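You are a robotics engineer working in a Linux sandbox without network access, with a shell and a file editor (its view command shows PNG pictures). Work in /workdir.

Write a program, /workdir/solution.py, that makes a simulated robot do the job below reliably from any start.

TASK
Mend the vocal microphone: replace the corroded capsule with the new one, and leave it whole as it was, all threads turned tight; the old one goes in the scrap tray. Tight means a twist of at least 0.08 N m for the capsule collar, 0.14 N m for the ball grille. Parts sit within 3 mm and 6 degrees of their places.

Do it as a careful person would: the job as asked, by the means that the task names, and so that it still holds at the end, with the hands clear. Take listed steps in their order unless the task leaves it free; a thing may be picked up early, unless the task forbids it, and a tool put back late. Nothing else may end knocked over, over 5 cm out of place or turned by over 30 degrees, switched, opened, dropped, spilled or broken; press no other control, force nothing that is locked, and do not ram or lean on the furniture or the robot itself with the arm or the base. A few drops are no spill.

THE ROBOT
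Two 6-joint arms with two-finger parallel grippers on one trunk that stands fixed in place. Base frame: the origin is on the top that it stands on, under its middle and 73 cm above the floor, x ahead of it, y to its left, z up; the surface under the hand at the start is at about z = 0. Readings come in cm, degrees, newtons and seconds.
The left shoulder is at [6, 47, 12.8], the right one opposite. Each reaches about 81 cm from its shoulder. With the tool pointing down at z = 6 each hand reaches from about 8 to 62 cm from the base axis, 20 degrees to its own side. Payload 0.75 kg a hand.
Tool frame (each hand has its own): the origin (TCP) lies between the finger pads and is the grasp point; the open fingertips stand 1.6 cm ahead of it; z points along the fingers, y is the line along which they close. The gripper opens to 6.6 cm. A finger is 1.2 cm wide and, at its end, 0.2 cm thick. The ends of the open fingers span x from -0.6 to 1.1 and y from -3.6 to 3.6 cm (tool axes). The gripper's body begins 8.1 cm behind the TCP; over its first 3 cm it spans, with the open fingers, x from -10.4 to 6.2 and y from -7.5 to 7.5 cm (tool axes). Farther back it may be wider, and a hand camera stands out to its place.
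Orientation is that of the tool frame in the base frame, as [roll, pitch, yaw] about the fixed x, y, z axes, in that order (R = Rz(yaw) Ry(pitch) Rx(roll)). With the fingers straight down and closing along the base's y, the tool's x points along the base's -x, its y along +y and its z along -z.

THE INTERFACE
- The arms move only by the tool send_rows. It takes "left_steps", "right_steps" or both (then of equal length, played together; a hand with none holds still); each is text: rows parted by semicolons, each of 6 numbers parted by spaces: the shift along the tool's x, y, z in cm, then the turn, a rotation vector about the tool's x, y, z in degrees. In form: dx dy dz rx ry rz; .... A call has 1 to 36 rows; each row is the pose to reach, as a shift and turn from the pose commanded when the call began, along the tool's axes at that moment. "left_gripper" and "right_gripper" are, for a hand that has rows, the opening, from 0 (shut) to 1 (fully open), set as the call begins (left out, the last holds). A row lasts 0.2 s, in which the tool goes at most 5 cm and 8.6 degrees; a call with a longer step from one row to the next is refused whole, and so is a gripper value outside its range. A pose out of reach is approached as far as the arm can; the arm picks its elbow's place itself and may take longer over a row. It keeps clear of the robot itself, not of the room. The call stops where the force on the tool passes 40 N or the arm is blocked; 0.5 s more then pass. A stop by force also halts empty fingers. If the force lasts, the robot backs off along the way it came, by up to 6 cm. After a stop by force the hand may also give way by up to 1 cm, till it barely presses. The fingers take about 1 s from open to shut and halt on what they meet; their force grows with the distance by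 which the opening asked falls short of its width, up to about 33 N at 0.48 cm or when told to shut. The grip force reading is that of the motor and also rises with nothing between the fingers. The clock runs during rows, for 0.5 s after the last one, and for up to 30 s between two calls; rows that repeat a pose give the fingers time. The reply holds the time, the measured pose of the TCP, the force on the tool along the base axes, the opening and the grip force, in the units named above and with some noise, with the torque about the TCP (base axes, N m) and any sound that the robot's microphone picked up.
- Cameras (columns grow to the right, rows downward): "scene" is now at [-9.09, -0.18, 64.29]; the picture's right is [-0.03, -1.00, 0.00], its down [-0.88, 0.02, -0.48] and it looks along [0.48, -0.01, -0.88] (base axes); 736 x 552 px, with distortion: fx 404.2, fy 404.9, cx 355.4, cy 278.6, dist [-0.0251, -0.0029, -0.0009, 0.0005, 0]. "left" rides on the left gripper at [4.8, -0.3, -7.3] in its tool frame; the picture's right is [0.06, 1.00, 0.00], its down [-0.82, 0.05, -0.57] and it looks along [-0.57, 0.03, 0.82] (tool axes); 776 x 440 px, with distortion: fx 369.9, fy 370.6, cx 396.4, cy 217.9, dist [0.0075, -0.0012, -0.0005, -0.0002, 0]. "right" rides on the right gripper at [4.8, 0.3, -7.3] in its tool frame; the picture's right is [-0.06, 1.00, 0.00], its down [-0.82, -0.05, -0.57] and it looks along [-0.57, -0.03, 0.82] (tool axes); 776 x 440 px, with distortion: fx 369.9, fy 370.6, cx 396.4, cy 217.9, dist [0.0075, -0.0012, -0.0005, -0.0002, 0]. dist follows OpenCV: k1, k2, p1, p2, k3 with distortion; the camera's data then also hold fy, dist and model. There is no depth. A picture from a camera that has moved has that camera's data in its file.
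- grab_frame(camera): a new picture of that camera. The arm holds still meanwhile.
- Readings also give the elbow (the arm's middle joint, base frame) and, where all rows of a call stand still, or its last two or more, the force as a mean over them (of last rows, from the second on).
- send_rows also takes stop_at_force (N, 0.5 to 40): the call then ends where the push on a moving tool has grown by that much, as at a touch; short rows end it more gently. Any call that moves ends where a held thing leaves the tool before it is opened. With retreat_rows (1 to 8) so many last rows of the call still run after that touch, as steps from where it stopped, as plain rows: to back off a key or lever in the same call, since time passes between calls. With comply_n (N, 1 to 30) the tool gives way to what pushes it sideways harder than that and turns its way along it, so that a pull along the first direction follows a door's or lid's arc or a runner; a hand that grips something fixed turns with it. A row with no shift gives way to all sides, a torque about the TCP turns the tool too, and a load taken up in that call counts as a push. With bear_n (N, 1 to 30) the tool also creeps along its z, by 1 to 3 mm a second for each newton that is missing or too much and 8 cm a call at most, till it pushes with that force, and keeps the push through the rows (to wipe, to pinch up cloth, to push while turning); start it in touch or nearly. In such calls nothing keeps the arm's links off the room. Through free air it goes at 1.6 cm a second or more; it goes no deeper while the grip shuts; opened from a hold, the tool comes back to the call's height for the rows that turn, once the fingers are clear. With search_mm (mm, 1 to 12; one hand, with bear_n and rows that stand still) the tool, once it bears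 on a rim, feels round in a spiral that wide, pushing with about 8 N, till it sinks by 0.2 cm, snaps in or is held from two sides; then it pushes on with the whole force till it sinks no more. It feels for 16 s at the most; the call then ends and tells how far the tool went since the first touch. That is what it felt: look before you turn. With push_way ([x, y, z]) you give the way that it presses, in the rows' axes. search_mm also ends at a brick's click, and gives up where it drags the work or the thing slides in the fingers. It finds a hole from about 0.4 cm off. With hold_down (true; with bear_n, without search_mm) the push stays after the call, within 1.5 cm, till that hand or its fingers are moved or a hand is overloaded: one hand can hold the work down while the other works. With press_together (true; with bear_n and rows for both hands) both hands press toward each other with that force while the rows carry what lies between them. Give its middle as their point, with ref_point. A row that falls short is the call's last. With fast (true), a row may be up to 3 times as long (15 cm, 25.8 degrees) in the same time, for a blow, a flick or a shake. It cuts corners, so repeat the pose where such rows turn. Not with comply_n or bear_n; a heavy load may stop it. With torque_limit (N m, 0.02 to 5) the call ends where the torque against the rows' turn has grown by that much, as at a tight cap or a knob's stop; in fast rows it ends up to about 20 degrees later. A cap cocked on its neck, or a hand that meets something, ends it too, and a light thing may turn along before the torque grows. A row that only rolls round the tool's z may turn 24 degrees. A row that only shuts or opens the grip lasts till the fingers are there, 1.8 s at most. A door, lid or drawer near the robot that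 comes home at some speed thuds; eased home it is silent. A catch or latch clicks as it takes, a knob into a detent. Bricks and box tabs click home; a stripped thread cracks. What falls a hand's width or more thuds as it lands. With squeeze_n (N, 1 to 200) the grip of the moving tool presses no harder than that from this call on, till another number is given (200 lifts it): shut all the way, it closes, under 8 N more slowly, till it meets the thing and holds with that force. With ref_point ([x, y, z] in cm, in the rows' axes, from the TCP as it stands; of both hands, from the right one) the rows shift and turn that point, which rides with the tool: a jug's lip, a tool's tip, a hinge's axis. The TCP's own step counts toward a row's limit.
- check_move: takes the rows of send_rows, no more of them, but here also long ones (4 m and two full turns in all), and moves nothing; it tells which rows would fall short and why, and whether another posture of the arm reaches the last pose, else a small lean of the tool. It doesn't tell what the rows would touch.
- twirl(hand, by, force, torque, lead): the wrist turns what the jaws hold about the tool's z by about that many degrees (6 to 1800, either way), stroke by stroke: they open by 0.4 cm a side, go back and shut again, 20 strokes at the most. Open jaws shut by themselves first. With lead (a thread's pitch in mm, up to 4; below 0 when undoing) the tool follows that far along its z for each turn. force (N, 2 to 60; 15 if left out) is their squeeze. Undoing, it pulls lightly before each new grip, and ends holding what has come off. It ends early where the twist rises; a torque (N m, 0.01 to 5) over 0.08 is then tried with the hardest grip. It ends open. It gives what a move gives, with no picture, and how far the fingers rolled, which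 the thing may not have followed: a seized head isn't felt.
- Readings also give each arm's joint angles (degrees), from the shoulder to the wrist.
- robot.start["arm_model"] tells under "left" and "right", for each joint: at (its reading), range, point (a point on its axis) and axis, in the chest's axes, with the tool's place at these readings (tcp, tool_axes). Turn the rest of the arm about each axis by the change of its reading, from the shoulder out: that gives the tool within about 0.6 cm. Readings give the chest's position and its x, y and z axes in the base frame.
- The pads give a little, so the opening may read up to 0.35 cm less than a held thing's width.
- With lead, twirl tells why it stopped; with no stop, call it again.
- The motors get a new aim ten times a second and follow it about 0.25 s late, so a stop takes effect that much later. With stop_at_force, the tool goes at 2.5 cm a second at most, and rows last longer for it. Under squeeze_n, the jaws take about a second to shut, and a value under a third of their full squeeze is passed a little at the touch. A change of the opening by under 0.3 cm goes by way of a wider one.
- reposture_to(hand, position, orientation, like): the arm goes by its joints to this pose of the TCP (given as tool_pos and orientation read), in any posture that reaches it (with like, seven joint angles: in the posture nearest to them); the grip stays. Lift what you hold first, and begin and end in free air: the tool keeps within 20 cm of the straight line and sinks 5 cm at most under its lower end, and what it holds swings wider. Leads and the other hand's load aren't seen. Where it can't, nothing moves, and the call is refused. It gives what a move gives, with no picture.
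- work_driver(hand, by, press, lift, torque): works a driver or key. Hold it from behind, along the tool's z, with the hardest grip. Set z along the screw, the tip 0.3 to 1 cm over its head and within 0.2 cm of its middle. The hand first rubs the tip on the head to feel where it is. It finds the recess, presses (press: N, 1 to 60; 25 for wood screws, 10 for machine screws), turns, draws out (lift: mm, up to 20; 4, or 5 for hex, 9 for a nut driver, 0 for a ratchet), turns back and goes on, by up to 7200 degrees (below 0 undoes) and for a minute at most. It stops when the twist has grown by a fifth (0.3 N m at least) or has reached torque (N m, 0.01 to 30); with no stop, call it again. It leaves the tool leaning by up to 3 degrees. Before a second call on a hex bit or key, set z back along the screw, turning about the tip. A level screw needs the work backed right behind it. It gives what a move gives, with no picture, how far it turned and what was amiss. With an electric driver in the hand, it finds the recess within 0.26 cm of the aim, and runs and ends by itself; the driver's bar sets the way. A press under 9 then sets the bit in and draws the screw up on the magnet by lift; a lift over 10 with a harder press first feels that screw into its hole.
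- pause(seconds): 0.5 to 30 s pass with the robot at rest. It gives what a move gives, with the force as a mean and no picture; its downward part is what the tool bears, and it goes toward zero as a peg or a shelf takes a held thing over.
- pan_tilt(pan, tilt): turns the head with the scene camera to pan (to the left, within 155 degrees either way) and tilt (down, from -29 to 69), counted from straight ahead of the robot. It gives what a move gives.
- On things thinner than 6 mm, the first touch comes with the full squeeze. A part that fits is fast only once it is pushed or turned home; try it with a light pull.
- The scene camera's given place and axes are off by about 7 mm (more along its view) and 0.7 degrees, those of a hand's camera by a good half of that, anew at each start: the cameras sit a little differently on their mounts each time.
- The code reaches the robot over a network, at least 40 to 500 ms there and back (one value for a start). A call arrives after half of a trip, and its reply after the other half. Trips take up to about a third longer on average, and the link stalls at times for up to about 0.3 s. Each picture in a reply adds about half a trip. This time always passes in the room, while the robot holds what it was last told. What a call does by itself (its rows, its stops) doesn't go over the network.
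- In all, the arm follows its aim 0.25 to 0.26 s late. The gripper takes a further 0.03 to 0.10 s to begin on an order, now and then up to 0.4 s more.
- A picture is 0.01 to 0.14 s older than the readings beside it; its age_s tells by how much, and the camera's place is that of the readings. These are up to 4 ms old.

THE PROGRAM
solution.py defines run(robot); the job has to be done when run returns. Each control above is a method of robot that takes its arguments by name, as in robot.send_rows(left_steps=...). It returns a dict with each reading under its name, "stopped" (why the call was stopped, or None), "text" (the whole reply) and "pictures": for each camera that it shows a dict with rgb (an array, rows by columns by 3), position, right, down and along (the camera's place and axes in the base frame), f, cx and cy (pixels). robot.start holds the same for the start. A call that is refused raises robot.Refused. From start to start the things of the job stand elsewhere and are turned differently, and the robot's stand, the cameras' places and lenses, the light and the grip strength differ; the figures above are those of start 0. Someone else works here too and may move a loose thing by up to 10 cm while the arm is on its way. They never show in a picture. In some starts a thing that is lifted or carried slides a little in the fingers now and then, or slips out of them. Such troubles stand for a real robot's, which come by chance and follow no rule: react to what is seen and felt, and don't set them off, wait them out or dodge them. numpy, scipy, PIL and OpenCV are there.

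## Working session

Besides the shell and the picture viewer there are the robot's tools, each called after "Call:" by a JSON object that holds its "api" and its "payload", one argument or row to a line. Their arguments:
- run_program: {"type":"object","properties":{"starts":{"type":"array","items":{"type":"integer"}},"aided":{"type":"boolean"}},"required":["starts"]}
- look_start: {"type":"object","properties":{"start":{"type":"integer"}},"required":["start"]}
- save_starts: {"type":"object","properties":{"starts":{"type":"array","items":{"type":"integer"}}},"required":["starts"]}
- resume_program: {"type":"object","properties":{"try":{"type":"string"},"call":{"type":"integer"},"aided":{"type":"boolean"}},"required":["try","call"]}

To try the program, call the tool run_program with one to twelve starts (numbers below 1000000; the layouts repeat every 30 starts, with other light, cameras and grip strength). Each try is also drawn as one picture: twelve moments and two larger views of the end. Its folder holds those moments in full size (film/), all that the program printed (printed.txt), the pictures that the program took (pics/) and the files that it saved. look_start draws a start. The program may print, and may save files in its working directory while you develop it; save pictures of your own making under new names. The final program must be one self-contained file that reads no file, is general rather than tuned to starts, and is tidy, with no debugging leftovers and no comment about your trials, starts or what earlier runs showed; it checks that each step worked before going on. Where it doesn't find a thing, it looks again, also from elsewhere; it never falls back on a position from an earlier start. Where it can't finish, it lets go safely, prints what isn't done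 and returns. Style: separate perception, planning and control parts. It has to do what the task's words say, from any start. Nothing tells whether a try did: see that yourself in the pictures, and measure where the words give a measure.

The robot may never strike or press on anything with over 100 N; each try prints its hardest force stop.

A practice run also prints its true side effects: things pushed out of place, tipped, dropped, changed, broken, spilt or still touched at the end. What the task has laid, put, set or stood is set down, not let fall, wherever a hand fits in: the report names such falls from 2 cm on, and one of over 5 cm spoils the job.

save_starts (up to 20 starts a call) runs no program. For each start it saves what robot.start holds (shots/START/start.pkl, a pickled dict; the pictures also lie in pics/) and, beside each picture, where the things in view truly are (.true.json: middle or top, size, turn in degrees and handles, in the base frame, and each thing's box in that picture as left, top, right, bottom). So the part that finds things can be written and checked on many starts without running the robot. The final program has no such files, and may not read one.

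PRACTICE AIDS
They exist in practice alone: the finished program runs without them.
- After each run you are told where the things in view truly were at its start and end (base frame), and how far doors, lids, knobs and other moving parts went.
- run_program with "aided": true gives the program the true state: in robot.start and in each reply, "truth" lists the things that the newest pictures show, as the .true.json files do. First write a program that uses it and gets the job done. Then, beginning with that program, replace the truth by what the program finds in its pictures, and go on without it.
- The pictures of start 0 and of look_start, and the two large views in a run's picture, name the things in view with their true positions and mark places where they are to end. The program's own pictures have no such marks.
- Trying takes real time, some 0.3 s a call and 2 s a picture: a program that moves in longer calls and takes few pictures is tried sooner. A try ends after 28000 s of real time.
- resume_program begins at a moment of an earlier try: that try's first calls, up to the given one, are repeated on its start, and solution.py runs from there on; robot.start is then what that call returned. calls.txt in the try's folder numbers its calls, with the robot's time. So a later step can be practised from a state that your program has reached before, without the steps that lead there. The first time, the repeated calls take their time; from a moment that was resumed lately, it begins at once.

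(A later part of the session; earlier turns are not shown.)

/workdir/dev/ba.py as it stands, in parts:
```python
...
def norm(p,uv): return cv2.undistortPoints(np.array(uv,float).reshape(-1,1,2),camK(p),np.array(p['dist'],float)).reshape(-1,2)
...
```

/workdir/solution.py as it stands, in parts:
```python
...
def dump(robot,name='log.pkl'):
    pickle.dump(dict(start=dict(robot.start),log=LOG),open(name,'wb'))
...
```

View /workdir/dev/v.png

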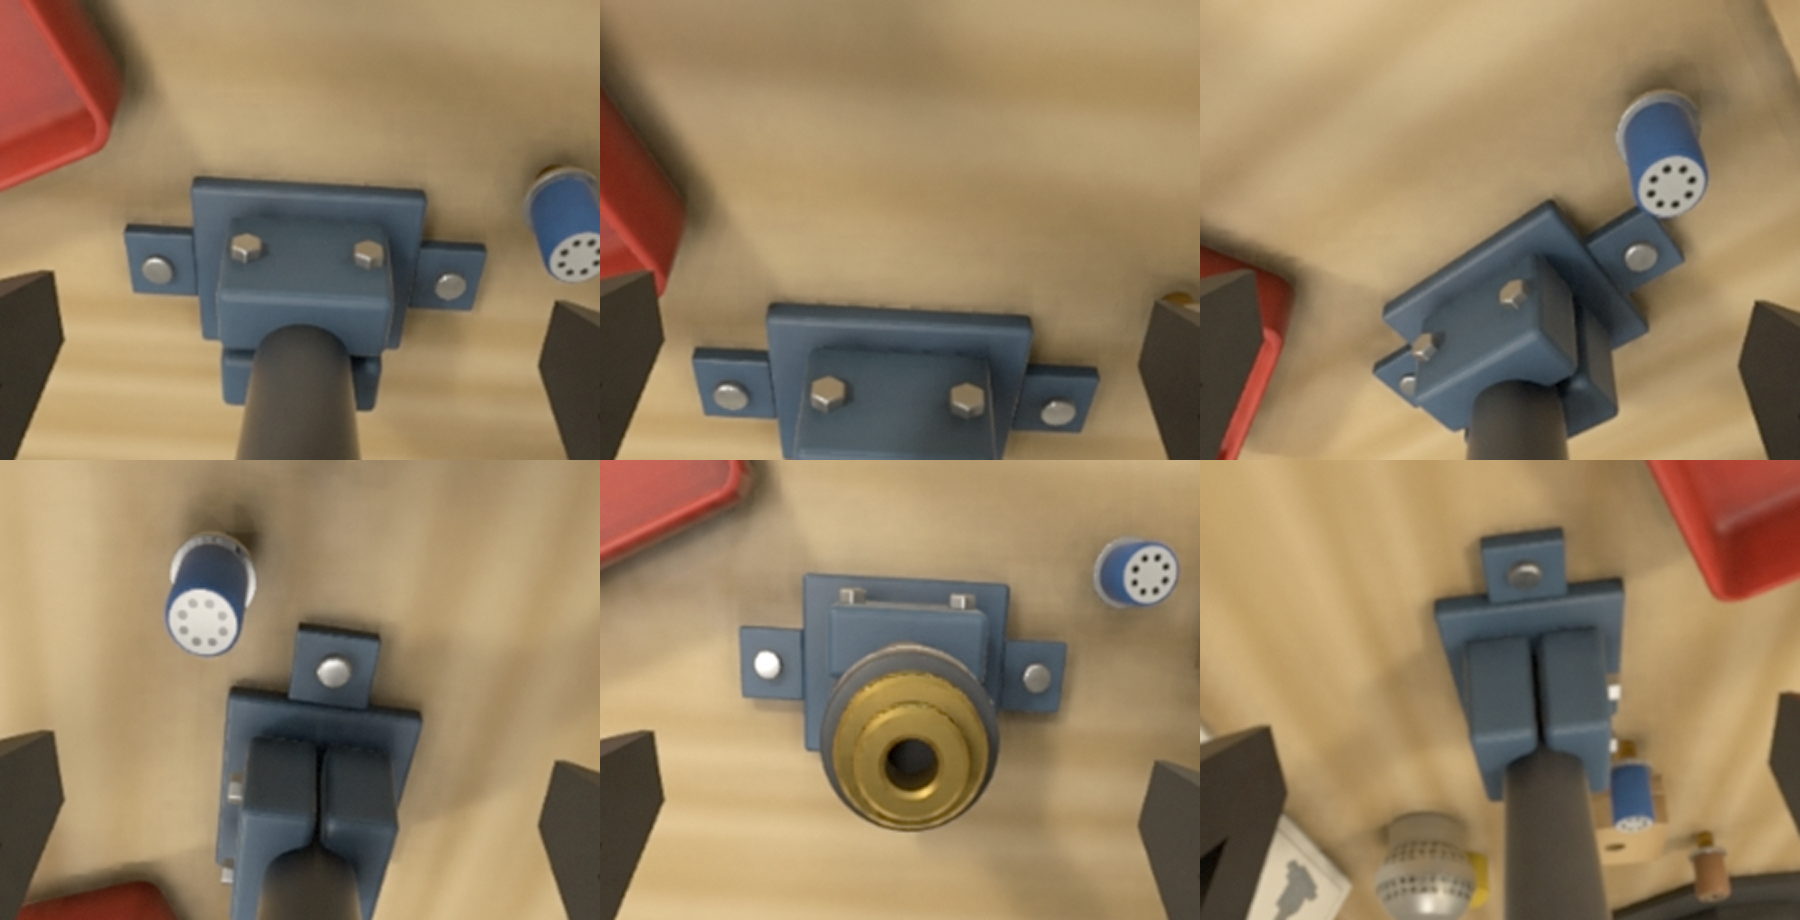

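```bash
mkdir -p /workdir/src; cd /workdir/src; cat > a_geometry.py <<'E'
# ======================================================================
# Geometry
# ======================================================================

UP = np.array([0.0, 0.0, 1.0])
FINGERS_DOWN = np.diag([-1.0, 1.0, -1.0])


class Trouble(Exception):
    """A step didn't work and there is no way left to put it right."""


def unit(v):
    v = np.asarray(v, float)
    return v / np.maximum(np.linalg.norm(v, axis=-1, keepdims=True), 1e-12)


def rotation(vector):
    """Rotation matrix of a rotation vector in degrees."""
    return cv2.Rodrigues(np.radians(np.asarray(vector, float)))[0]


def rotation_vector(matrix):
    return np.degrees(Rotation.from_matrix(matrix).as_rotvec())


def angle_between(a, b):
    return float(np.degrees(np.arccos(np.clip(unit(a) @ unit(b), -1, 1))))


def turn_onto(a, b):
    """The smallest rotation that takes direction a to direction b."""
    axis = np.cross(a, b)
    if np.linalg.norm(axis) < 1e-9:
        axis = np.cross(a, [0.6, 0.8, 0.0] if abs(a[2]) > 0.5 else UP)
    return rotation(unit(axis) * angle_between(a, b))


def frame(position=(0, 0, 0), axes=None):
    T = np.eye(4)
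    T[:3, 3] = position
    if axes is not None:
        T[:3, :3] = axes
    return T


def upright(x, y, z=0.0, yaw=0.0):
    return frame((x, y, z), rotation(UP * yaw))


def inverse(T):
    return frame(-T[:3, :3].T @ T[:3, 3], T[:3, :3].T)


def apply(T, points):
    return np.asarray(points, float) @ T[:3, :3].T + T[:3, 3]


def shifted(T, shift):
    return frame(T[:3, 3] + shift, T[:3, :3])


def nudge(step):
    """Frame of a small step: three shifts and a rotation vector."""
    return frame(step[:3], rotation(step[3:6]))


def tool_axes(yaw, lean=0.0):
    """Fingers down, turned by yaw, then leant about the line along which they close."""
    return rotation(UP * yaw) @ FINGERS_DOWN @ rotation((0, lean, 0))


class Chain:
    """Kinematics of one arm, from the model that the robot gives of itself."""

    JOINTS = [0, 1, 3, 4, 5, 6]

    def __init__(self, start, side):
        model = start["arm_model"][side]
        chest = frame(start["chest position"], np.array(start["chest axes"], float).T)
        self.home = np.array(model["at"], float)[self.JOINTS]
        self.limits = np.array(model["range"], float)[self.JOINTS]
        self.points = apply(chest, np.array(model["point"])[self.JOINTS])
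        self.axes = unit(np.array(model["axis"])[self.JOINTS] @ chest[:3, :3].T)
        axes = Rotation.from_matrix(np.array(model["tool_axes"]).T).as_matrix()
        self.tool = chest @ frame(model["tcp"], axes)

    def links(self, q):
        """The tool's frame, and a point on each joint's axis with its direction."""
        R, t = np.eye(3), np.zeros(3)
        points, axes = np.empty((6, 3)), np.empty((6, 3))
        for i in range(6):
            points[i], axes[i] = R @ self.points[i] + t, R @ self.axes[i]
            R = R @ rotation(self.axes[i] * (q[i] - self.home[i]))
            t = points[i] - R @ self.points[i]
        return frame(t, R) @ self.tool, points, axes

    def forward(self, q):
        return self.links(q)[0]

    def jacobian(self, q):
        tool, points, axes = self.links(q)
        return tool, np.vstack([np.radians(np.cross(axes, tool[:3, 3] - points)).T, axes.T])

    def solve(self, goal, seed):
        """The joint angles nearest to seed that reach goal, or None."""
        q = np.array(seed, float)
        for _ in range(30):
            tool, J = self.jacobian(q)
            error = np.r_[goal[:3, 3] - tool[:3, 3], rotation_vector(goal[:3, :3] @ tool[:3, :3].T)]
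            if np.abs(error).max() < 1e-4:
                return q
            step = np.linalg.solve(J.T @ J + 1e-7 * np.eye(6), J.T @ error)
            q += step / max(1.0, np.abs(step).max() / 30)
        return None
E
cat > d_arm.py <<'E'
class Arm:
    """Moves one arm to true poses, in spite of its joints' offsets, softness and friction."""

    # How far each joint stays off its command when it has moved up / down (degrees).
    LAG = [[-0.25, -0.45, -0.40, -0.25, -0.25, -0.30], [0.25, 0.90, 0.60, 0.25, 0.25, 0.30]]

    def __init__(self, robot, side):
        self.robot, self.side = robot, side
        self.chain = Chain(robot.start, side)
        self.offsets = np.zeros(6)
        self.base = np.eye(4)
        self.lag = np.array(self.LAG)
        self._take(robot.start)
        self.aim = self.joints.copy()

    # -- readings

    def _take(self, reply):
        self.reply = reply
        axes = Rotation.from_euler("xyz", self._read("orientation"), degrees=True).as_matrix()
        rough = self._read("joint angles")[Chain.JOINTS]
        fine = self.chain.solve(frame(self._read("tool_pos"), axes), rough)
        self.joints = rough if fine is None else fine

    def _read(self, name):
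        return np.array(self.reply[f"{self.side}_{name}"], float)

    @property
    def width(self):
        return float(self._read("gripper_width"))

    @property
    def force(self):
        return self._read("ft_force")

    @property
    def pose(self):
        return self.pose_at(self.joints)

    def pose_at(self, q):
        return self.base @ self.chain.forward(q + self.offsets)

    def joints_for(self, goal, seed=None):
        seed = self.joints if seed is None else seed
        q = self.chain.solve(inverse(self.base) @ goal, seed + self.offsets)
        return None if q is None else q - self.offsets

    # -- commands

    def send(self, aims, opening=None, **options):
        """Plays joint aims as rows, one call for every 36 of them; tells why it stopped, if it did."""
        for first in range(0, len(aims), 36):
            part = aims[first:first + 36]
            origin = inverse(self.chain.forward(self.aim))
            steps = [origin @ self.chain.forward(q) for q in part]
            rows = [np.r_[T[:3, 3], rotation_vector(T[:3, :3])] for T in steps]
            options[f"{self.side}_steps"] = "; ".join(" ".join(f"{v:.4f}" for v in row) for row in rows)
            if opening is not None:
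                options[f"{self.side}_gripper"] = float(np.clip(opening / FULL_OPENING, 0, 1))
            self._take(self.robot.send_rows(**options))
            if self.reply["stopped"]:
                self.aim = self.joints.copy()
                return self.reply["stopped"]
            self.aim = np.array(part[-1])
        return None

    def _aims(self, path):
        """Commands that make the joints follow a path: each is ahead of it by the joint's lag."""
        aims, last, aim = [], self.joints.copy(), self.aim.copy()
        way = np.zeros(6)
        for q in path:
            moves = np.abs(q - last) > 0.02
            way = np.where(moves, np.sign(q - last), way)
            aim = np.where(moves, q - np.where(way > 0, self.lag[0], self.lag[1]), aim)
            last = np.where(moves, q, last)
            aims.append(aim)
        return aims, way

    def follow(self, path, free=True, rest=0, **options):
        """Follows a joint path; in free air it learns the lags from where the joints end."""
        before = self.joints
        aims, way = self._aims(path)
        stopped = self.send(aims + aims[-1:] * rest, **options)
        if free and not stopped:
            lag = self.joints - self.aim
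            for j in np.flatnonzero(way):
                side = int(way[j] < 0)
                short = (path[-1][j] - self.joints[j]) * way[j] > 0
                if short or abs(self.joints[j] - before[j]) > 0.03:
                    self.lag[side, j] += 0.7 * (lag[j] - self.lag[side, j])
            self.lag = np.clip(self.lag, np.array(self.LAG) - 1.2, np.array(self.LAG) + 1.2)
        return stopped

    def line(self, goal, step=2.5, turn=6.5):
        """Joint path of a straight move to goal."""
        here, q, path = self.pose, self.joints, []
        shift, spin = goal[:3, 3] - here[:3, 3], rotation_vector(goal[:3, :3] @ here[:3, :3].T)
        n = int(max(np.linalg.norm(shift) / step, np.linalg.norm(spin) / turn)) + 1
        for s in np.arange(1, n + 1) / n:
            q = self.joints_for(frame(here[:3, 3] + s * shift, rotation(s * spin) @ here[:3, :3]), q)
            if q is None:
                raise Trouble("a pose is out of the arm's reach")
            path.append(q)
        return path

    def move(self, goal, step=2.5, **options):
        return self.follow(self.line(goal, step), **options)

    def settle(self, goal, within=0.03, tries=8):
        """Creeps up to goal till the tool is within so much of it sideways."""
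        for _ in range(tries):
            here = self.pose
            miss = goal[:3, 3] - here[:3, 3]
            spin = rotation_vector(goal[:3, :3] @ here[:3, :3].T)
            rough = np.hypot(*miss[:2]) > 0.15 or abs(miss[2]) > 0.15 or np.linalg.norm(spin) > 0.7
            if rough:
                q = self.joints_for(goal)
                q = np.where(np.abs(q - self.joints) > [0.08, 0.12, 0.12, 0.1, 0.1, 0.3], q, self.joints)
            elif np.hypot(*miss[:2]) > within:
                J = self.chain.jacobian(self.joints + self.offsets)[1][:2, 3:5]
                q = self.joints.copy()
                q[3:5] += np.linalg.solve(J.T @ J + 1e-3 * np.eye(2), J.T @ miss[:2])
            else:
                return True
            if self.follow([q]):
                break
        return False
E
cd ..; cat > dev/x1.py <<'E'
def run(robot):
    robot.start['arm_model']=robot.start.get('arm_model') or pickle.load(open('/workdir/shots/8/start.pkl','rb'))['arm_model']
    A=Arm(robot,'left'); rng=np.random.default_rng(1)
    f=A.follow; log=[]
    def fol(*a,**k):
        r=f(*a,**k); log.append(A.pose[:3,3].copy()); return r
    A.follow=fol
    for i in range(10):
        g=frame([rng.uniform(14,22),rng.uniform(0,24),23],tool_axes(rng.uniform(-60,0)))
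        A.move(shifted(g,[0,0,3])); log.clear(); A.move(g); ok=A.settle(g)
        print(ok,' '.join('%.2f/%.2f'%(np.hypot(*(p-g[:3,3])[:2]),(p-g[:3,3])[2]) for p in log),end=' | ')
        for k in range(3):
            g=shifted(g,[0,0,-.6]); A.move(g,step=.3); e=A.pose[:3,3]-g[:3,3]; print('%.2f/%.2f'%(np.hypot(*e[:2]),e[2]),end=' ')
        print()
    print(A.lag.round(2))
E
cat > dev/head.py <<'E'
import numpy as np, cv2, pickle
from scipy.spatial.transform import Rotation
FULL_OPENING=6.6
E
cat dev/head.py src/a_geometry.py src/d_arm.py dev/x1.py > solution.py
```

```text
(no output)
```

Call:
{"api": "run_program", "payload": {
  "starts": [3]
}}

```text
start 3: the program ran to its end; ended at 98 s after 102 calls; force stops 0; side effects: none; picture: runs/013_start3/film.png
truly, at the start (base frame, cm): new capsule middle [26.3, 1.6, 2.0], turned -20.0 degrees; ball grille middle [19.8, 0.0, 15.1], turned -90.0 degrees; scrap tray top [22.3, -13.1, 0.4], turned -67.0 degrees; extra long block middle [40.8, -35.5, 5.3], turned -91.0 degrees; diffuser leaflet middle [56.7, -52.0, 13.3], turned -90.0 degrees; capsule stand middle [16.8, 13.0, 1.3], turned -90.0 degrees; short block middle [32.8, -35.5, 1.5], turned -91.0 degrees; diffuser frame middle [27.3, -52.0, 1.6], turned -90.0 degrees; microphone leaflet middle [47.3, -0.1, 13.3], turned -74.0 degrees; long block middle [24.8, -35.5, 4.0], turned -83.0 degrees; extra long block middle [32.8, -27.5, 5.3], turned -85.0 degrees; short block middle [40.8, -27.5, 1.5], turned -94.0 degrees; long block middle [24.8, -27.5, 4.0], turned -94.0 degrees; medium block middle [24.8, -68.5, 2.8], turned -99.0 degrees; short block middle [16.8, -35.5, 1.5], turned -83.0 degrees; scrap tray middle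 [22.3, -13.1, 1.4], turned -67.0 degrees
truly, at the end (base frame, cm): new capsule middle [26.3, 1.6, 2.0], turned -20.0 degrees; ball grille middle [19.8, 0.0, 15.1], turned -90.0 degrees; scrap tray top [22.3, -13.1, 0.4], turned -67.0 degrees; capsule stand middle [16.8, 13.0, 1.3], turned -90.0 degrees; extra long block middle [40.8, -35.5, 5.3], turned -91.0 degrees; diffuser leaflet middle [56.7, -52.0, 13.3], turned -90.0 degrees; scrap tray middle [22.3, -13.1, 1.4], turned -67.0 degrees; short block middle [32.8, -35.5, 1.5], turned -91.0 degrees; diffuser frame middle [27.3, -52.0, 1.6], turned -90.0 degrees; long block middle [24.8, -35.5, 4.0], turned -83.0 degrees; extra long block middle [32.8, -27.5, 5.3], turned -85.0 degrees; microphone leaflet middle [47.3, -0.1, 13.3], turned -74.0 degrees; short block middle [40.8, -27.5, 1.5], turned -94.0 degrees; long block middle [24.8, -27.5, 4.0], turned -94.0 degrees; medium block middle [16.8, -27.5, 2.8], turned -88.0 degrees; medium block middle [24.8, -68.5, 2.8], turned -99.0 degrees
True 0.24/0.03 0.01/-0.12 | 0.06/0.09 0.09/-0.01 0.10/0.03 
False 0.17/-0.42 0.15/-0.27 0.04/-0.10 0.06/-0.09 0.07/-0.09 0.06/-0.07 0.13/-0.02 0.21/-0.04 0.13/-0.03 | 0.22/-0.26 0.11/-0.09 0.14/0.13 
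True 0.13/-0.24 0.08/-0.14 0.16/0.02 0.04/0.21 0.02/-0.18 0.03/-0.00 | 0.07/0.31 0.07/-0.03 0.12/-0.02 
True 0.06/0.20 0.02/0.03 | 0.06/0.03 0.06/-0.13 0.09/-0.02 
True 0.12/-0.13 0.07/-0.22 0.03/0.14 | 0.06/0.28 0.08/0.00 0.04/0.06 
True 0.18/-0.57 0.12/-0.06 0.05/0.09 0.01/0.11 | 0.11/0.02 0.05/-0.05 0.05/-0.11 
False 0.08/-0.05 0.10/-0.12 0.07/-0.13 0.04/-0.14 0.10/-0.28 0.34/0.11 0.18/0.10 0.11/-0.13 0.11/-0.13 | 0.06/-0.06 0.08/0.03 0.06/-0.07 
False 0.05/0.20 0.07/0.02 0.06/-0.14 0.01/-0.16 0.06/-0.14 0.06/-0.10 0.12/-0.11 0.05/-0.10 0.01/-0.09 | 0.06/0.03 0.03/-0.03 0.07/-0.09 
False 0.16/0.45 0.13/-0.01 0.24/-0.04 0.12/-0.22 0.12/0.10 0.08/0.12 0.06/-0.09 0.19/-0.16 0.01/-0.12 | 0.11/-0.25 0.11/-0.03 0.12/-0.04 
False 0.15/-0.36 0.27/0.31 0.10/-0.04 0.15/-0.10 0.26/0.33 0.18/0.15 0.07/-0.16 0.05/0.20 0.12/0.22 | 0.06/-0.02 0.05/-0.07 0.07/-0.09 
[[-0.01 -0.84 -0.8  -0.39 -0.63  0.06]
 [ 0.36  1.28  0.34 -0.24  0.39  0.13]]
```

```bash
cd /workdir; cat > dev/x1.py <<'E'
def run(robot):
    A=Arm(robot,'left'); np.set_printoptions(precision=2,suppress=True,linewidth=250)
    g=frame([19.8,0,23],tool_axes(0)); A.move(shifted(g,[0,0,3])); A.move(g)
    out=[]
    for j,st in [(4,.06),(3,.06),(0,.06),(2,.1)]:
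        R=[]
        q0=A.joints.copy(); a0=A.aim.copy()
        for k in [1]*16+[0]*3+[-1]*22+[0]*2:
            q=A.aim.copy(); q[j]+=k*st; A.send([q]); R.append(np.r_[A.aim[j]-a0[j],A.joints-q0,A.pose[:3,3]])
        out.append(np.array(R))
    pickle.dump(out,open('o.pkl','wb'))
E
cat dev/head.py src/a_geometry.py src/d_arm.py dev/x1.py > solution.py
```

```text
(no output)
```

Call:
{"api": "run_program", "payload": {
  "starts": [3]
}}

```text
start 3: the program ran to its end; ended at 134 s after 174 calls; force stops 0; side effects: none; picture: runs/014_start3/film.png
truly, at the start (base frame, cm): new capsule middle [26.3, 1.6, 2.0], turned -20.0 degrees; ball grille middle [19.8, 0.0, 15.1], turned -90.0 degrees; scrap tray top [22.3, -13.1, 0.4], turned -67.0 degrees; extra long block middle [40.8, -35.5, 5.3], turned -91.0 degrees; diffuser leaflet middle [56.7, -52.0, 13.3], turned -90.0 degrees; capsule stand middle [16.8, 13.0, 1.3], turned -90.0 degrees; short block middle [32.8, -35.5, 1.5], turned -91.0 degrees; diffuser frame middle [27.3, -52.0, 1.6], turned -90.0 degrees; microphone leaflet middle [47.3, -0.1, 13.3], turned -74.0 degrees; long block middle [24.8, -35.5, 4.0], turned -83.0 degrees; extra long block middle [32.8, -27.5, 5.3], turned -85.0 degrees; short block middle [40.8, -27.5, 1.5], turned -94.0 degrees; long block middle [24.8, -27.5, 4.0], turned -94.0 degrees; medium block middle [24.8, -68.5, 2.8], turned -99.0 degrees; short block middle [16.8, -35.5, 1.5], turned -83.0 degrees; scrap tray middle [22.3, -13.1, 1.4], turned -67.0 degrees
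truly, at the end (base frame, cm): new capsule middle [26.3, 1.6, 2.0], turned -20.0 degrees; ball grille middle [19.8, 0.0, 15.1], turned -90.0 degrees; scrap tray top [22.3, -13.1, 0.4], turned -67.0 degrees; capsule stand middle [16.8, 13.0, 1.3], turned -90.0 degrees; scrap tray middle [22.3, -13.1, 1.4], turned -67.0 degrees; extra long block middle [40.8, -35.5, 5.3], turned -91.0 degrees; diffuser leaflet middle [56.7, -52.0, 13.3], turned -90.0 degrees; microphone leaflet middle [47.3, -0.1, 13.3], turned -74.0 degrees; short block middle [32.8, -35.5, 1.5], turned -91.0 degrees; diffuser frame middle [27.3, -52.0, 1.6], turned -90.0 degrees; long block middle [24.8, -35.5, 4.0], turned -83.0 degrees; extra long block middle [32.8, -27.5, 5.3], turned -85.0 degrees; short block middle [40.8, -27.5, 1.5], turned -94.0 degrees; long block middle [24.8, -27.5, 4.0], turned -94.0 degrees; medium block middle [16.8, -27.5, 2.8], turned -88.0 degrees; medium block middle [24.8, -68.5, 2.8], turned -99.0 degrees
```

```bash
cd /workdir; python3 -c "
import pickle,numpy as np
np.set_printoptions(linewidth=250)
o=pickle.load(open('runs/014_start3/o.pkl','rb'))
for R,j in zip(o,[4,3,0,2]):
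    print('joint',j); print((R[:,0]*100).round().astype(int)); print((R[:,1+j]*100).round().astype(int)); print('others ptp',np.ptp(R[:,1:7],axis=0).round(2))
    if j==4:
        for k in range(3): print(((R[:,7+k]-R[0,7+k])*100).round().astype(int))
"
```

```text
joint 4
[  6  12  18  24  30  36  42  48  54  60  66  72  78  84  90  96  96  96  96  90  84  78  72  66  60  54  48  42  36  30  24  18  12   6   0  -6 -12 -18 -24 -30 -36 -36 -36]
[-21 -27 -29 -30 -21 -14  -9 -16   2 -18  70  34  32   6   9   9  14  15   1 -11 -13 -10  -5 -22 -17 -12  -3  -8  22  53  53  56 -35 -37 -37 -13  -4  -2   3 -91 -67 -67 -64]
others ptp [0.3  1.13 1.66 0.17 1.6  0.36]
[ 0 -1 -1  2  7  7  7  7  6  6  2  4  4  4  4  4  4  4  4  3  3  3  3  3  3  3  2  4  5  5  5  6 12 12 12 10 12 12 13 16 13 13 13]
[ 0 12 13 18 35 35 35 35 35 37 54 47 48 52 52 53 53 54 54 58 59 60 60 59 59 59 59 56 55 53 53 53 31 32 32 41 38 38 37 26 30 30 30]
[ 0  1  1  4  3  6  8 12  6  6 28 14 14  0  1  2  4  5  6 -2 -2  0  2  1  3  5 11 35 53 77 79 80 53 53 53 55 71 72 73 32 39 39 40]
joint 3
[  6  12  18  24  30  36  42  48  54  60  66  72  78  84  90  96  96  96  96  90  84  78  72  66  60  54  48  42  36  30  24  18  12   6   0  -6 -12 -18 -24 -30 -36 -36 -36]
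[  0   0   0  13  13  13  13  13  26  26  29  29  35  87  87  87  87  87  87  87  87  90  90  90  90  90  63  60  60  64  34  34  34  35  35  35 -30 -27 -27 -23 -23 -23 -23]
others ptp [0.17 0.26 0.83 1.2  0.74 0.22]
joint 0
[  6  12  18  24  30  36  42  48  54  60  66  72  78  84  90  96  96  96  96  90  84  78  72  66  60  54  48  42  36  30  24  18  12   6   0  -6 -12 -18 -24 -30 -36 -36 -36]
[  0   3   3   6   6  21  17  27  29  44  53  54  55  76  76  78  79  79  79  80  80  80  80  80  79  71  69  61  50  50  50  49  46  44  33  32  24  15  13   3 -12 -12 -12]
others ptp [0.92 0.32 0.9  0.17 0.59 0.38]
joint 2
[ 10  20  30  40  50  60  70  80  90 100 110 120 130 140 150 160 160 160 160 150 140 130 120 110 100  90  80  70  60  50  40  30  20  10   0 -10 -20 -30 -40 -50 -60 -60 -60]
[-14 -12 -11   0   4  61 106 106 107 101 104 107 110  97  97  92  92  94  89  89  92  99 102 105 105 105  65  79  63  21  22  22  27  21  -4   0  -9  37  24  32  43  54  43]
others ptp [0.11 0.12 1.24 0.29 1.16 0.3 ]
```

```bash
cd /workdir; cat > dev/x1.py <<'E'
def run(robot):
    A=Arm(robot,'left'); np.set_printoptions(precision=2,suppress=True,linewidth=250)
    g=frame([19.8,0,23],tool_axes(0)); A.move(shifted(g,[0,0,3])); A.move(g)
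    def S(t): A._take(robot.send_rows(left_steps=t))
    def show(n): T=A.pose; print(n,T[:3,3]-g[:3,3],rotation_vector(T[:3,:3]@g[:3,:3].T),A.joints-q0)
    q0=A.joints.copy()
    def ab(n):
        S('1 1 -1 0 0 0;2 2 -2 0 0 0;1 1 -1 0 0 0;0 0 0 0 0 0'); show(n)
    for i in range(4): ab('base')
    for i in range(20): S('0 0 0 0 0.06 0')
    show('x'); ab('1.2deg');ab('')
    for i in range(20): S('0.014 0 0 0 0 0')
    show('x'); ab('.28cm');ab('')
    for i in range(4): S('0 0 0 0 0 0'); show('zero')
    for i in range(3): A._take(robot.pause(seconds=3)); show('pause')
    for i in range(4):
        S(';'.join(f'0 0 {z} 0 0 0' for z in [-.5,-1,-.8,-.6,-.4,-.2,0])); show('updown')
    for i in range(4):
        S(';'.join(f'{.6*.8**k*np.cos(k*2.1):.3f} {.6*.8**k*np.sin(k*2.1):.3f} {.6*.8**k*(-1)**k:.3f} 0 0 0' for k in range(12))+';0 0 0 0 0 0'); show('dither')
E
cat dev/head.py src/a_geometry.py src/d_arm.py dev/x1.py > solution.py
```

```text
(no output)
```

Call:
{"api": "run_program", "payload": {
  "starts": [3]
}}

```text
start 3: the program ran to its end; ended at 78 s after 65 calls; force stops 0; side effects: none; picture: runs/015_start3/film.png
truly, at the start (base frame, cm): new capsule middle [26.3, 1.6, 2.0], turned -20.0 degrees; ball grille middle [19.8, 0.0, 15.1], turned -90.0 degrees; scrap tray top [22.3, -13.1, 0.4], turned -67.0 degrees; extra long block middle [40.8, -35.5, 5.3], turned -91.0 degrees; diffuser leaflet middle [56.7, -52.0, 13.3], turned -90.0 degrees; capsule stand middle [16.8, 13.0, 1.3], turned -90.0 degrees; short block middle [32.8, -35.5, 1.5], turned -91.0 degrees; diffuser frame middle [27.3, -52.0, 1.6], turned -90.0 degrees; microphone leaflet middle [47.3, -0.1, 13.3], turned -74.0 degrees; long block middle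 [24.8, -35.5, 4.0], turned -83.0 degrees; extra long block middle [32.8, -27.5, 5.3], turned -85.0 degrees; short block middle [40.8, -27.5, 1.5], turned -94.0 degrees; long block middle [24.8, -27.5, 4.0], turned -94.0 degrees; medium block middle [24.8, -68.5, 2.8], turned -99.0 degrees; short block middle [16.8, -35.5, 1.5], turned -83.0 degrees; scrap tray middle [22.3, -13.1, 1.4], turned -67.0 degrees
truly, at the end (base frame, cm): new capsule middle [26.3, 1.6, 2.0], turned -20.0 degrees; ball grille middle [19.8, 0.0, 15.1], turned -90.0 degrees; scrap tray top [22.3, -13.1, 0.4], turned -67.0 degrees; capsule stand middle [16.8, 13.0, 1.3], turned -90.0 degrees; scrap tray middle [22.3, -13.1, 1.4], turned -67.0 degrees; extra long block middle [40.8, -35.5, 5.3], turned -91.0 degrees; diffuser leaflet middle [56.7, -52.0, 13.3], turned -90.0 degrees; microphone leaflet middle [47.3, -0.1, 13.3], turned -74.0 degrees; short block middle [32.8, -35.5, 1.5], turned -91.0 degrees; diffuser frame middle [27.3, -52.0, 1.6], turned -90.0 degrees; long block middle [24.8, -35.5, 4.0], turned -83.0 degrees; extra long block middle [32.8, -27.5, 5.3], turned -85.0 degrees; short block middle [40.8, -27.5, 1.5], turned -94.0 degrees; long block middle [24.8, -27.5, 4.0], turned -94.0 degrees; medium block middle [16.8, -27.5, 2.8], turned -88.0 degrees; medium block middle [24.8, -68.5, 2.8], turned -99.0 degrees
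base [-0.01  0.35  0.67] [-0.3 -0.4 -0.1] [-0.13 -2.18  1.81 -0.03 -0.58 -0.04]
base [0.06 0.38 0.61] [-0.2 -0.4 -0.1] [-0.21 -2.15  1.88 -0.06 -0.58 -0.12]
base [0.14 0.23 0.61] [-0.5 -0.5 -0.1] [-0.24 -1.98  1.6  -0.07 -0.79 -0.16]
base [0.1  0.15 0.76] [-0.5 -0.5 -0.1] [-0.17 -1.66  0.77 -0.07 -0.28 -0.09]
x [0.29 0.22 0.25] [-0.2  0.4 -0.2] [-0.73 -1.5   1.5   0.73 -0.62 -0.56]
1.2deg [0.24 0.43 0.53] [-0.5  0.5  0.1] [-0.82 -2.22  2.17  0.91 -0.82 -0.3 ]
 [0.08 0.73 0.52] [-0.1  0.6  0.2] [-0.73 -2.8   3.14  0.89 -0.81 -0.13]
x [0.2  0.28 0.63] [-0.5  0.6  0.2] [-0.76 -1.72  1.13  1.01 -0.26 -0.12]
.28cm [-0.01  0.4   0.66] [-0.5  0.6  0.1] [-0.57 -2.23  1.93  1.01 -0.55 -0.02]
 [-0.23  0.54  0.65] [-0.3  0.6  0.1] [-0.34 -2.63  2.61  0.95 -0.64  0.18]
zero [-0.21  0.49  0.64] [-0.4  0.6  0. ] [-0.36 -2.58  2.54  0.98 -0.72  0.07]
zero [-0.19  0.5   0.67] [-0.4  0.6  0.1] [-0.38 -2.57  2.46  0.98 -0.66  0.15]
zero [-0.18  0.49  0.67] [-0.4  0.6  0.1] [-0.39 -2.53  2.4   0.98 -0.63  0.14]
zero [-0.18  0.48  0.68] [-0.4  0.6  0.1] [-0.39 -2.5   2.32  0.98 -0.59  0.14]
pause [-0.16  0.45  0.69] [-0.5  0.6  0.1] [-0.41 -2.48  2.29  1.01 -0.66  0.13]
pause [-0.16  0.39  0.67] [-0.5  0.6  0.1] [-0.39 -2.33  2.06  1.01 -0.59  0.15]
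pause [-0.15  0.37  0.67] [-0.5  0.6  0.1] [-0.4  -2.26  1.95  1.01 -0.55  0.14]
updown [-0.05  0.07  0.5 ] [-0.4  0.6  0. ] [-0.4  -1.31  0.71  0.98 -0.15  0.04]
updown [-0.06  0.11  0.61] [-0.3  0.7  0. ] [-0.43 -1.22  0.33  1.05  0.26  0.03]
updown [0.01 0.02 0.52] [-0.3  0.6  0. ] [-0.44 -0.99  0.12  0.96  0.21 -0.  ]
updown [0.03 0.03 0.44] [-0.2  0.7  0. ] [-0.49 -0.93  0.18  1.03  0.22 -0.04]
dither [ 0.09  0.14 -0.01] [0.2 0.8 0.1] [-0.59 -1.1   1.35  1.   -0.38 -0.05]
dither [0.04 0.21 0.41] [-0.2  0.7  0. ] [-0.56 -1.48  1.16  1.02 -0.22 -0.12]
dither [0.01 0.25 0.31] [-0.1  0.7  0.1] [-0.53 -1.6   1.56  0.99 -0.4   0.01]
dither [0.02 0.23 0.49] [-0.2  0.7  0.1] [-0.55 -1.5   1.03  1.02 -0.07  0.  ]
```

```bash
cd /workdir && ls . src dev runs && cat src/a_geometry.py
```

```text
.:
dev
pics
runs
shots
solution.py
src
start0

dev:
an1.py
an2.py
ba.py
ba0.pkl
ba1.pkl
ba3.pkl
ba30.pkl
ba8.pkl
g1.py
head.py
kin.py
lib0.py
lib1.py
m0.png
m1.png
m2.png
m3.png
m4.png
mont.py
tab.py
v.png
v2.png
x1.py

runs:
002_start1
004_start0
005_start0
005_start30
006_start1
006_start3
006_start8
007_start8
008_start8
009_start8
010_start8
011_start8
012_start8
013_start3
014_start3
015_start3

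src:
a_geometry.py
d_arm.py
# ======================================================================
# Geometry
# ======================================================================

UP = np.array([0.0, 0.0, 1.0])
FINGERS_DOWN = np.diag([-1.0, 1.0, -1.0])


class Trouble(Exception):
    """A step didn't work and there is no way left to put it right."""


def unit(v):
    v = np.asarray(v, float)
    return v / np.maximum(np.linalg.norm(v, axis=-1, keepdims=True), 1e-12)


def rotation(vector):
    """Rotation matrix of a rotation vector in degrees."""
    return cv2.Rodrigues(np.radians(np.asarray(vector, float)))[0]


def rotation_vector(matrix):
    return np.degrees(Rotation.from_matrix(matrix).as_rotvec())


def angle_between(a, b):
    return float(np.degrees(np.arccos(np.clip(unit(a) @ unit(b), -1, 1))))


def turn_onto(a, b):
    """The smallest rotation that takes direction a to direction b."""
    axis = np.cross(a, b)
    if np.linalg.norm(axis) < 1e-9:
        axis = np.cross(a, [0.6, 0.8, 0.0] if abs(a[2]) > 0.5 else UP)
    return rotation(unit(axis) * angle_between(a, b))


def frame(position=(0, 0, 0), axes=None):
    T = np.eye(4)
    T[:3, 3] = position
    if axes is not None:
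        T[:3, :3] = axes
    return T


def upright(x, y, z=0.0, yaw=0.0):
    return frame((x, y, z), rotation(UP * yaw))


def inverse(T):
    return frame(-T[:3, :3].T @ T[:3, 3], T[:3, :3].T)


def apply(T, points):
    return np.asarray(points, float) @ T[:3, :3].T + T[:3, 3]


def shifted(T, shift):
    return frame(T[:3, 3] + shift, T[:3, :3])


def nudge(step):
    """Frame of a small step: three shifts and a rotation vector."""
    return frame(step[:3], rotation(step[3:6]))


def tool_axes(yaw, lean=0.0):
    """Fingers down, turned by yaw, then leant about the line along which they close."""
    return rotation(UP * yaw) @ FINGERS_DOWN @ rotation((0, lean, 0))


class Chain:
    """Kinematics of one arm, from the model that the robot gives of itself."""

    JOINTS = [0, 1, 3, 4, 5, 6]

    def __init__(self, start, side):
        model = start["arm_model"][side]
        chest = frame(start["chest position"], np.array(start["chest axes"], float).T)
        self.home = np.array(model["at"], float)[self.JOINTS]
        self.limits = np.array(model["range"], float)[self.JOINTS]
        self.points = apply(chest, np.array(model["point"])[self.JOINTS])
        self.axes = unit(np.array(model["axis"])[self.JOINTS] @ chest[:3, :3].T)
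        axes = Rotation.from_matrix(np.array(model["tool_axes"]).T).as_matrix()
        self.tool = chest @ frame(model["tcp"], axes)

    def links(self, q):
        """The tool's frame, and a point on each joint's axis with its direction."""
        R, t = np.eye(3), np.zeros(3)
        points, axes = np.empty((6, 3)), np.empty((6, 3))
        for i in range(6):
            points[i], axes[i] = R @ self.points[i] + t, R @ self.axes[i]
            R = R @ rotation(self.axes[i] * (q[i] - self.home[i]))
            t = points[i] - R @ self.points[i]
        return frame(t, R) @ self.tool, points, axes

    def forward(self, q):
        return self.links(q)[0]

    def jacobian(self, q):
        tool, points, axes = self.links(q)
        return tool, np.vstack([np.radians(np.cross(axes, tool[:3, 3] - points)).T, axes.T])

    def solve(self, goal, seed):
        """The joint angles nearest to seed that reach goal, or None."""
        q = np.array(seed, float)
        for _ in range(30):
            tool, J = self.jacobian(q)
            error = np.r_[goal[:3, 3] - tool[:3, 3], rotation_vector(goal[:3, :3] @ tool[:3, :3].T)]
            if np.abs(error).max() < 1e-4:
                return q
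            step = np.linalg.solve(J.T @ J + 1e-7 * np.eye(6), J.T @ error)
            q += step / max(1.0, np.abs(step).max() / 30)
        return None
```

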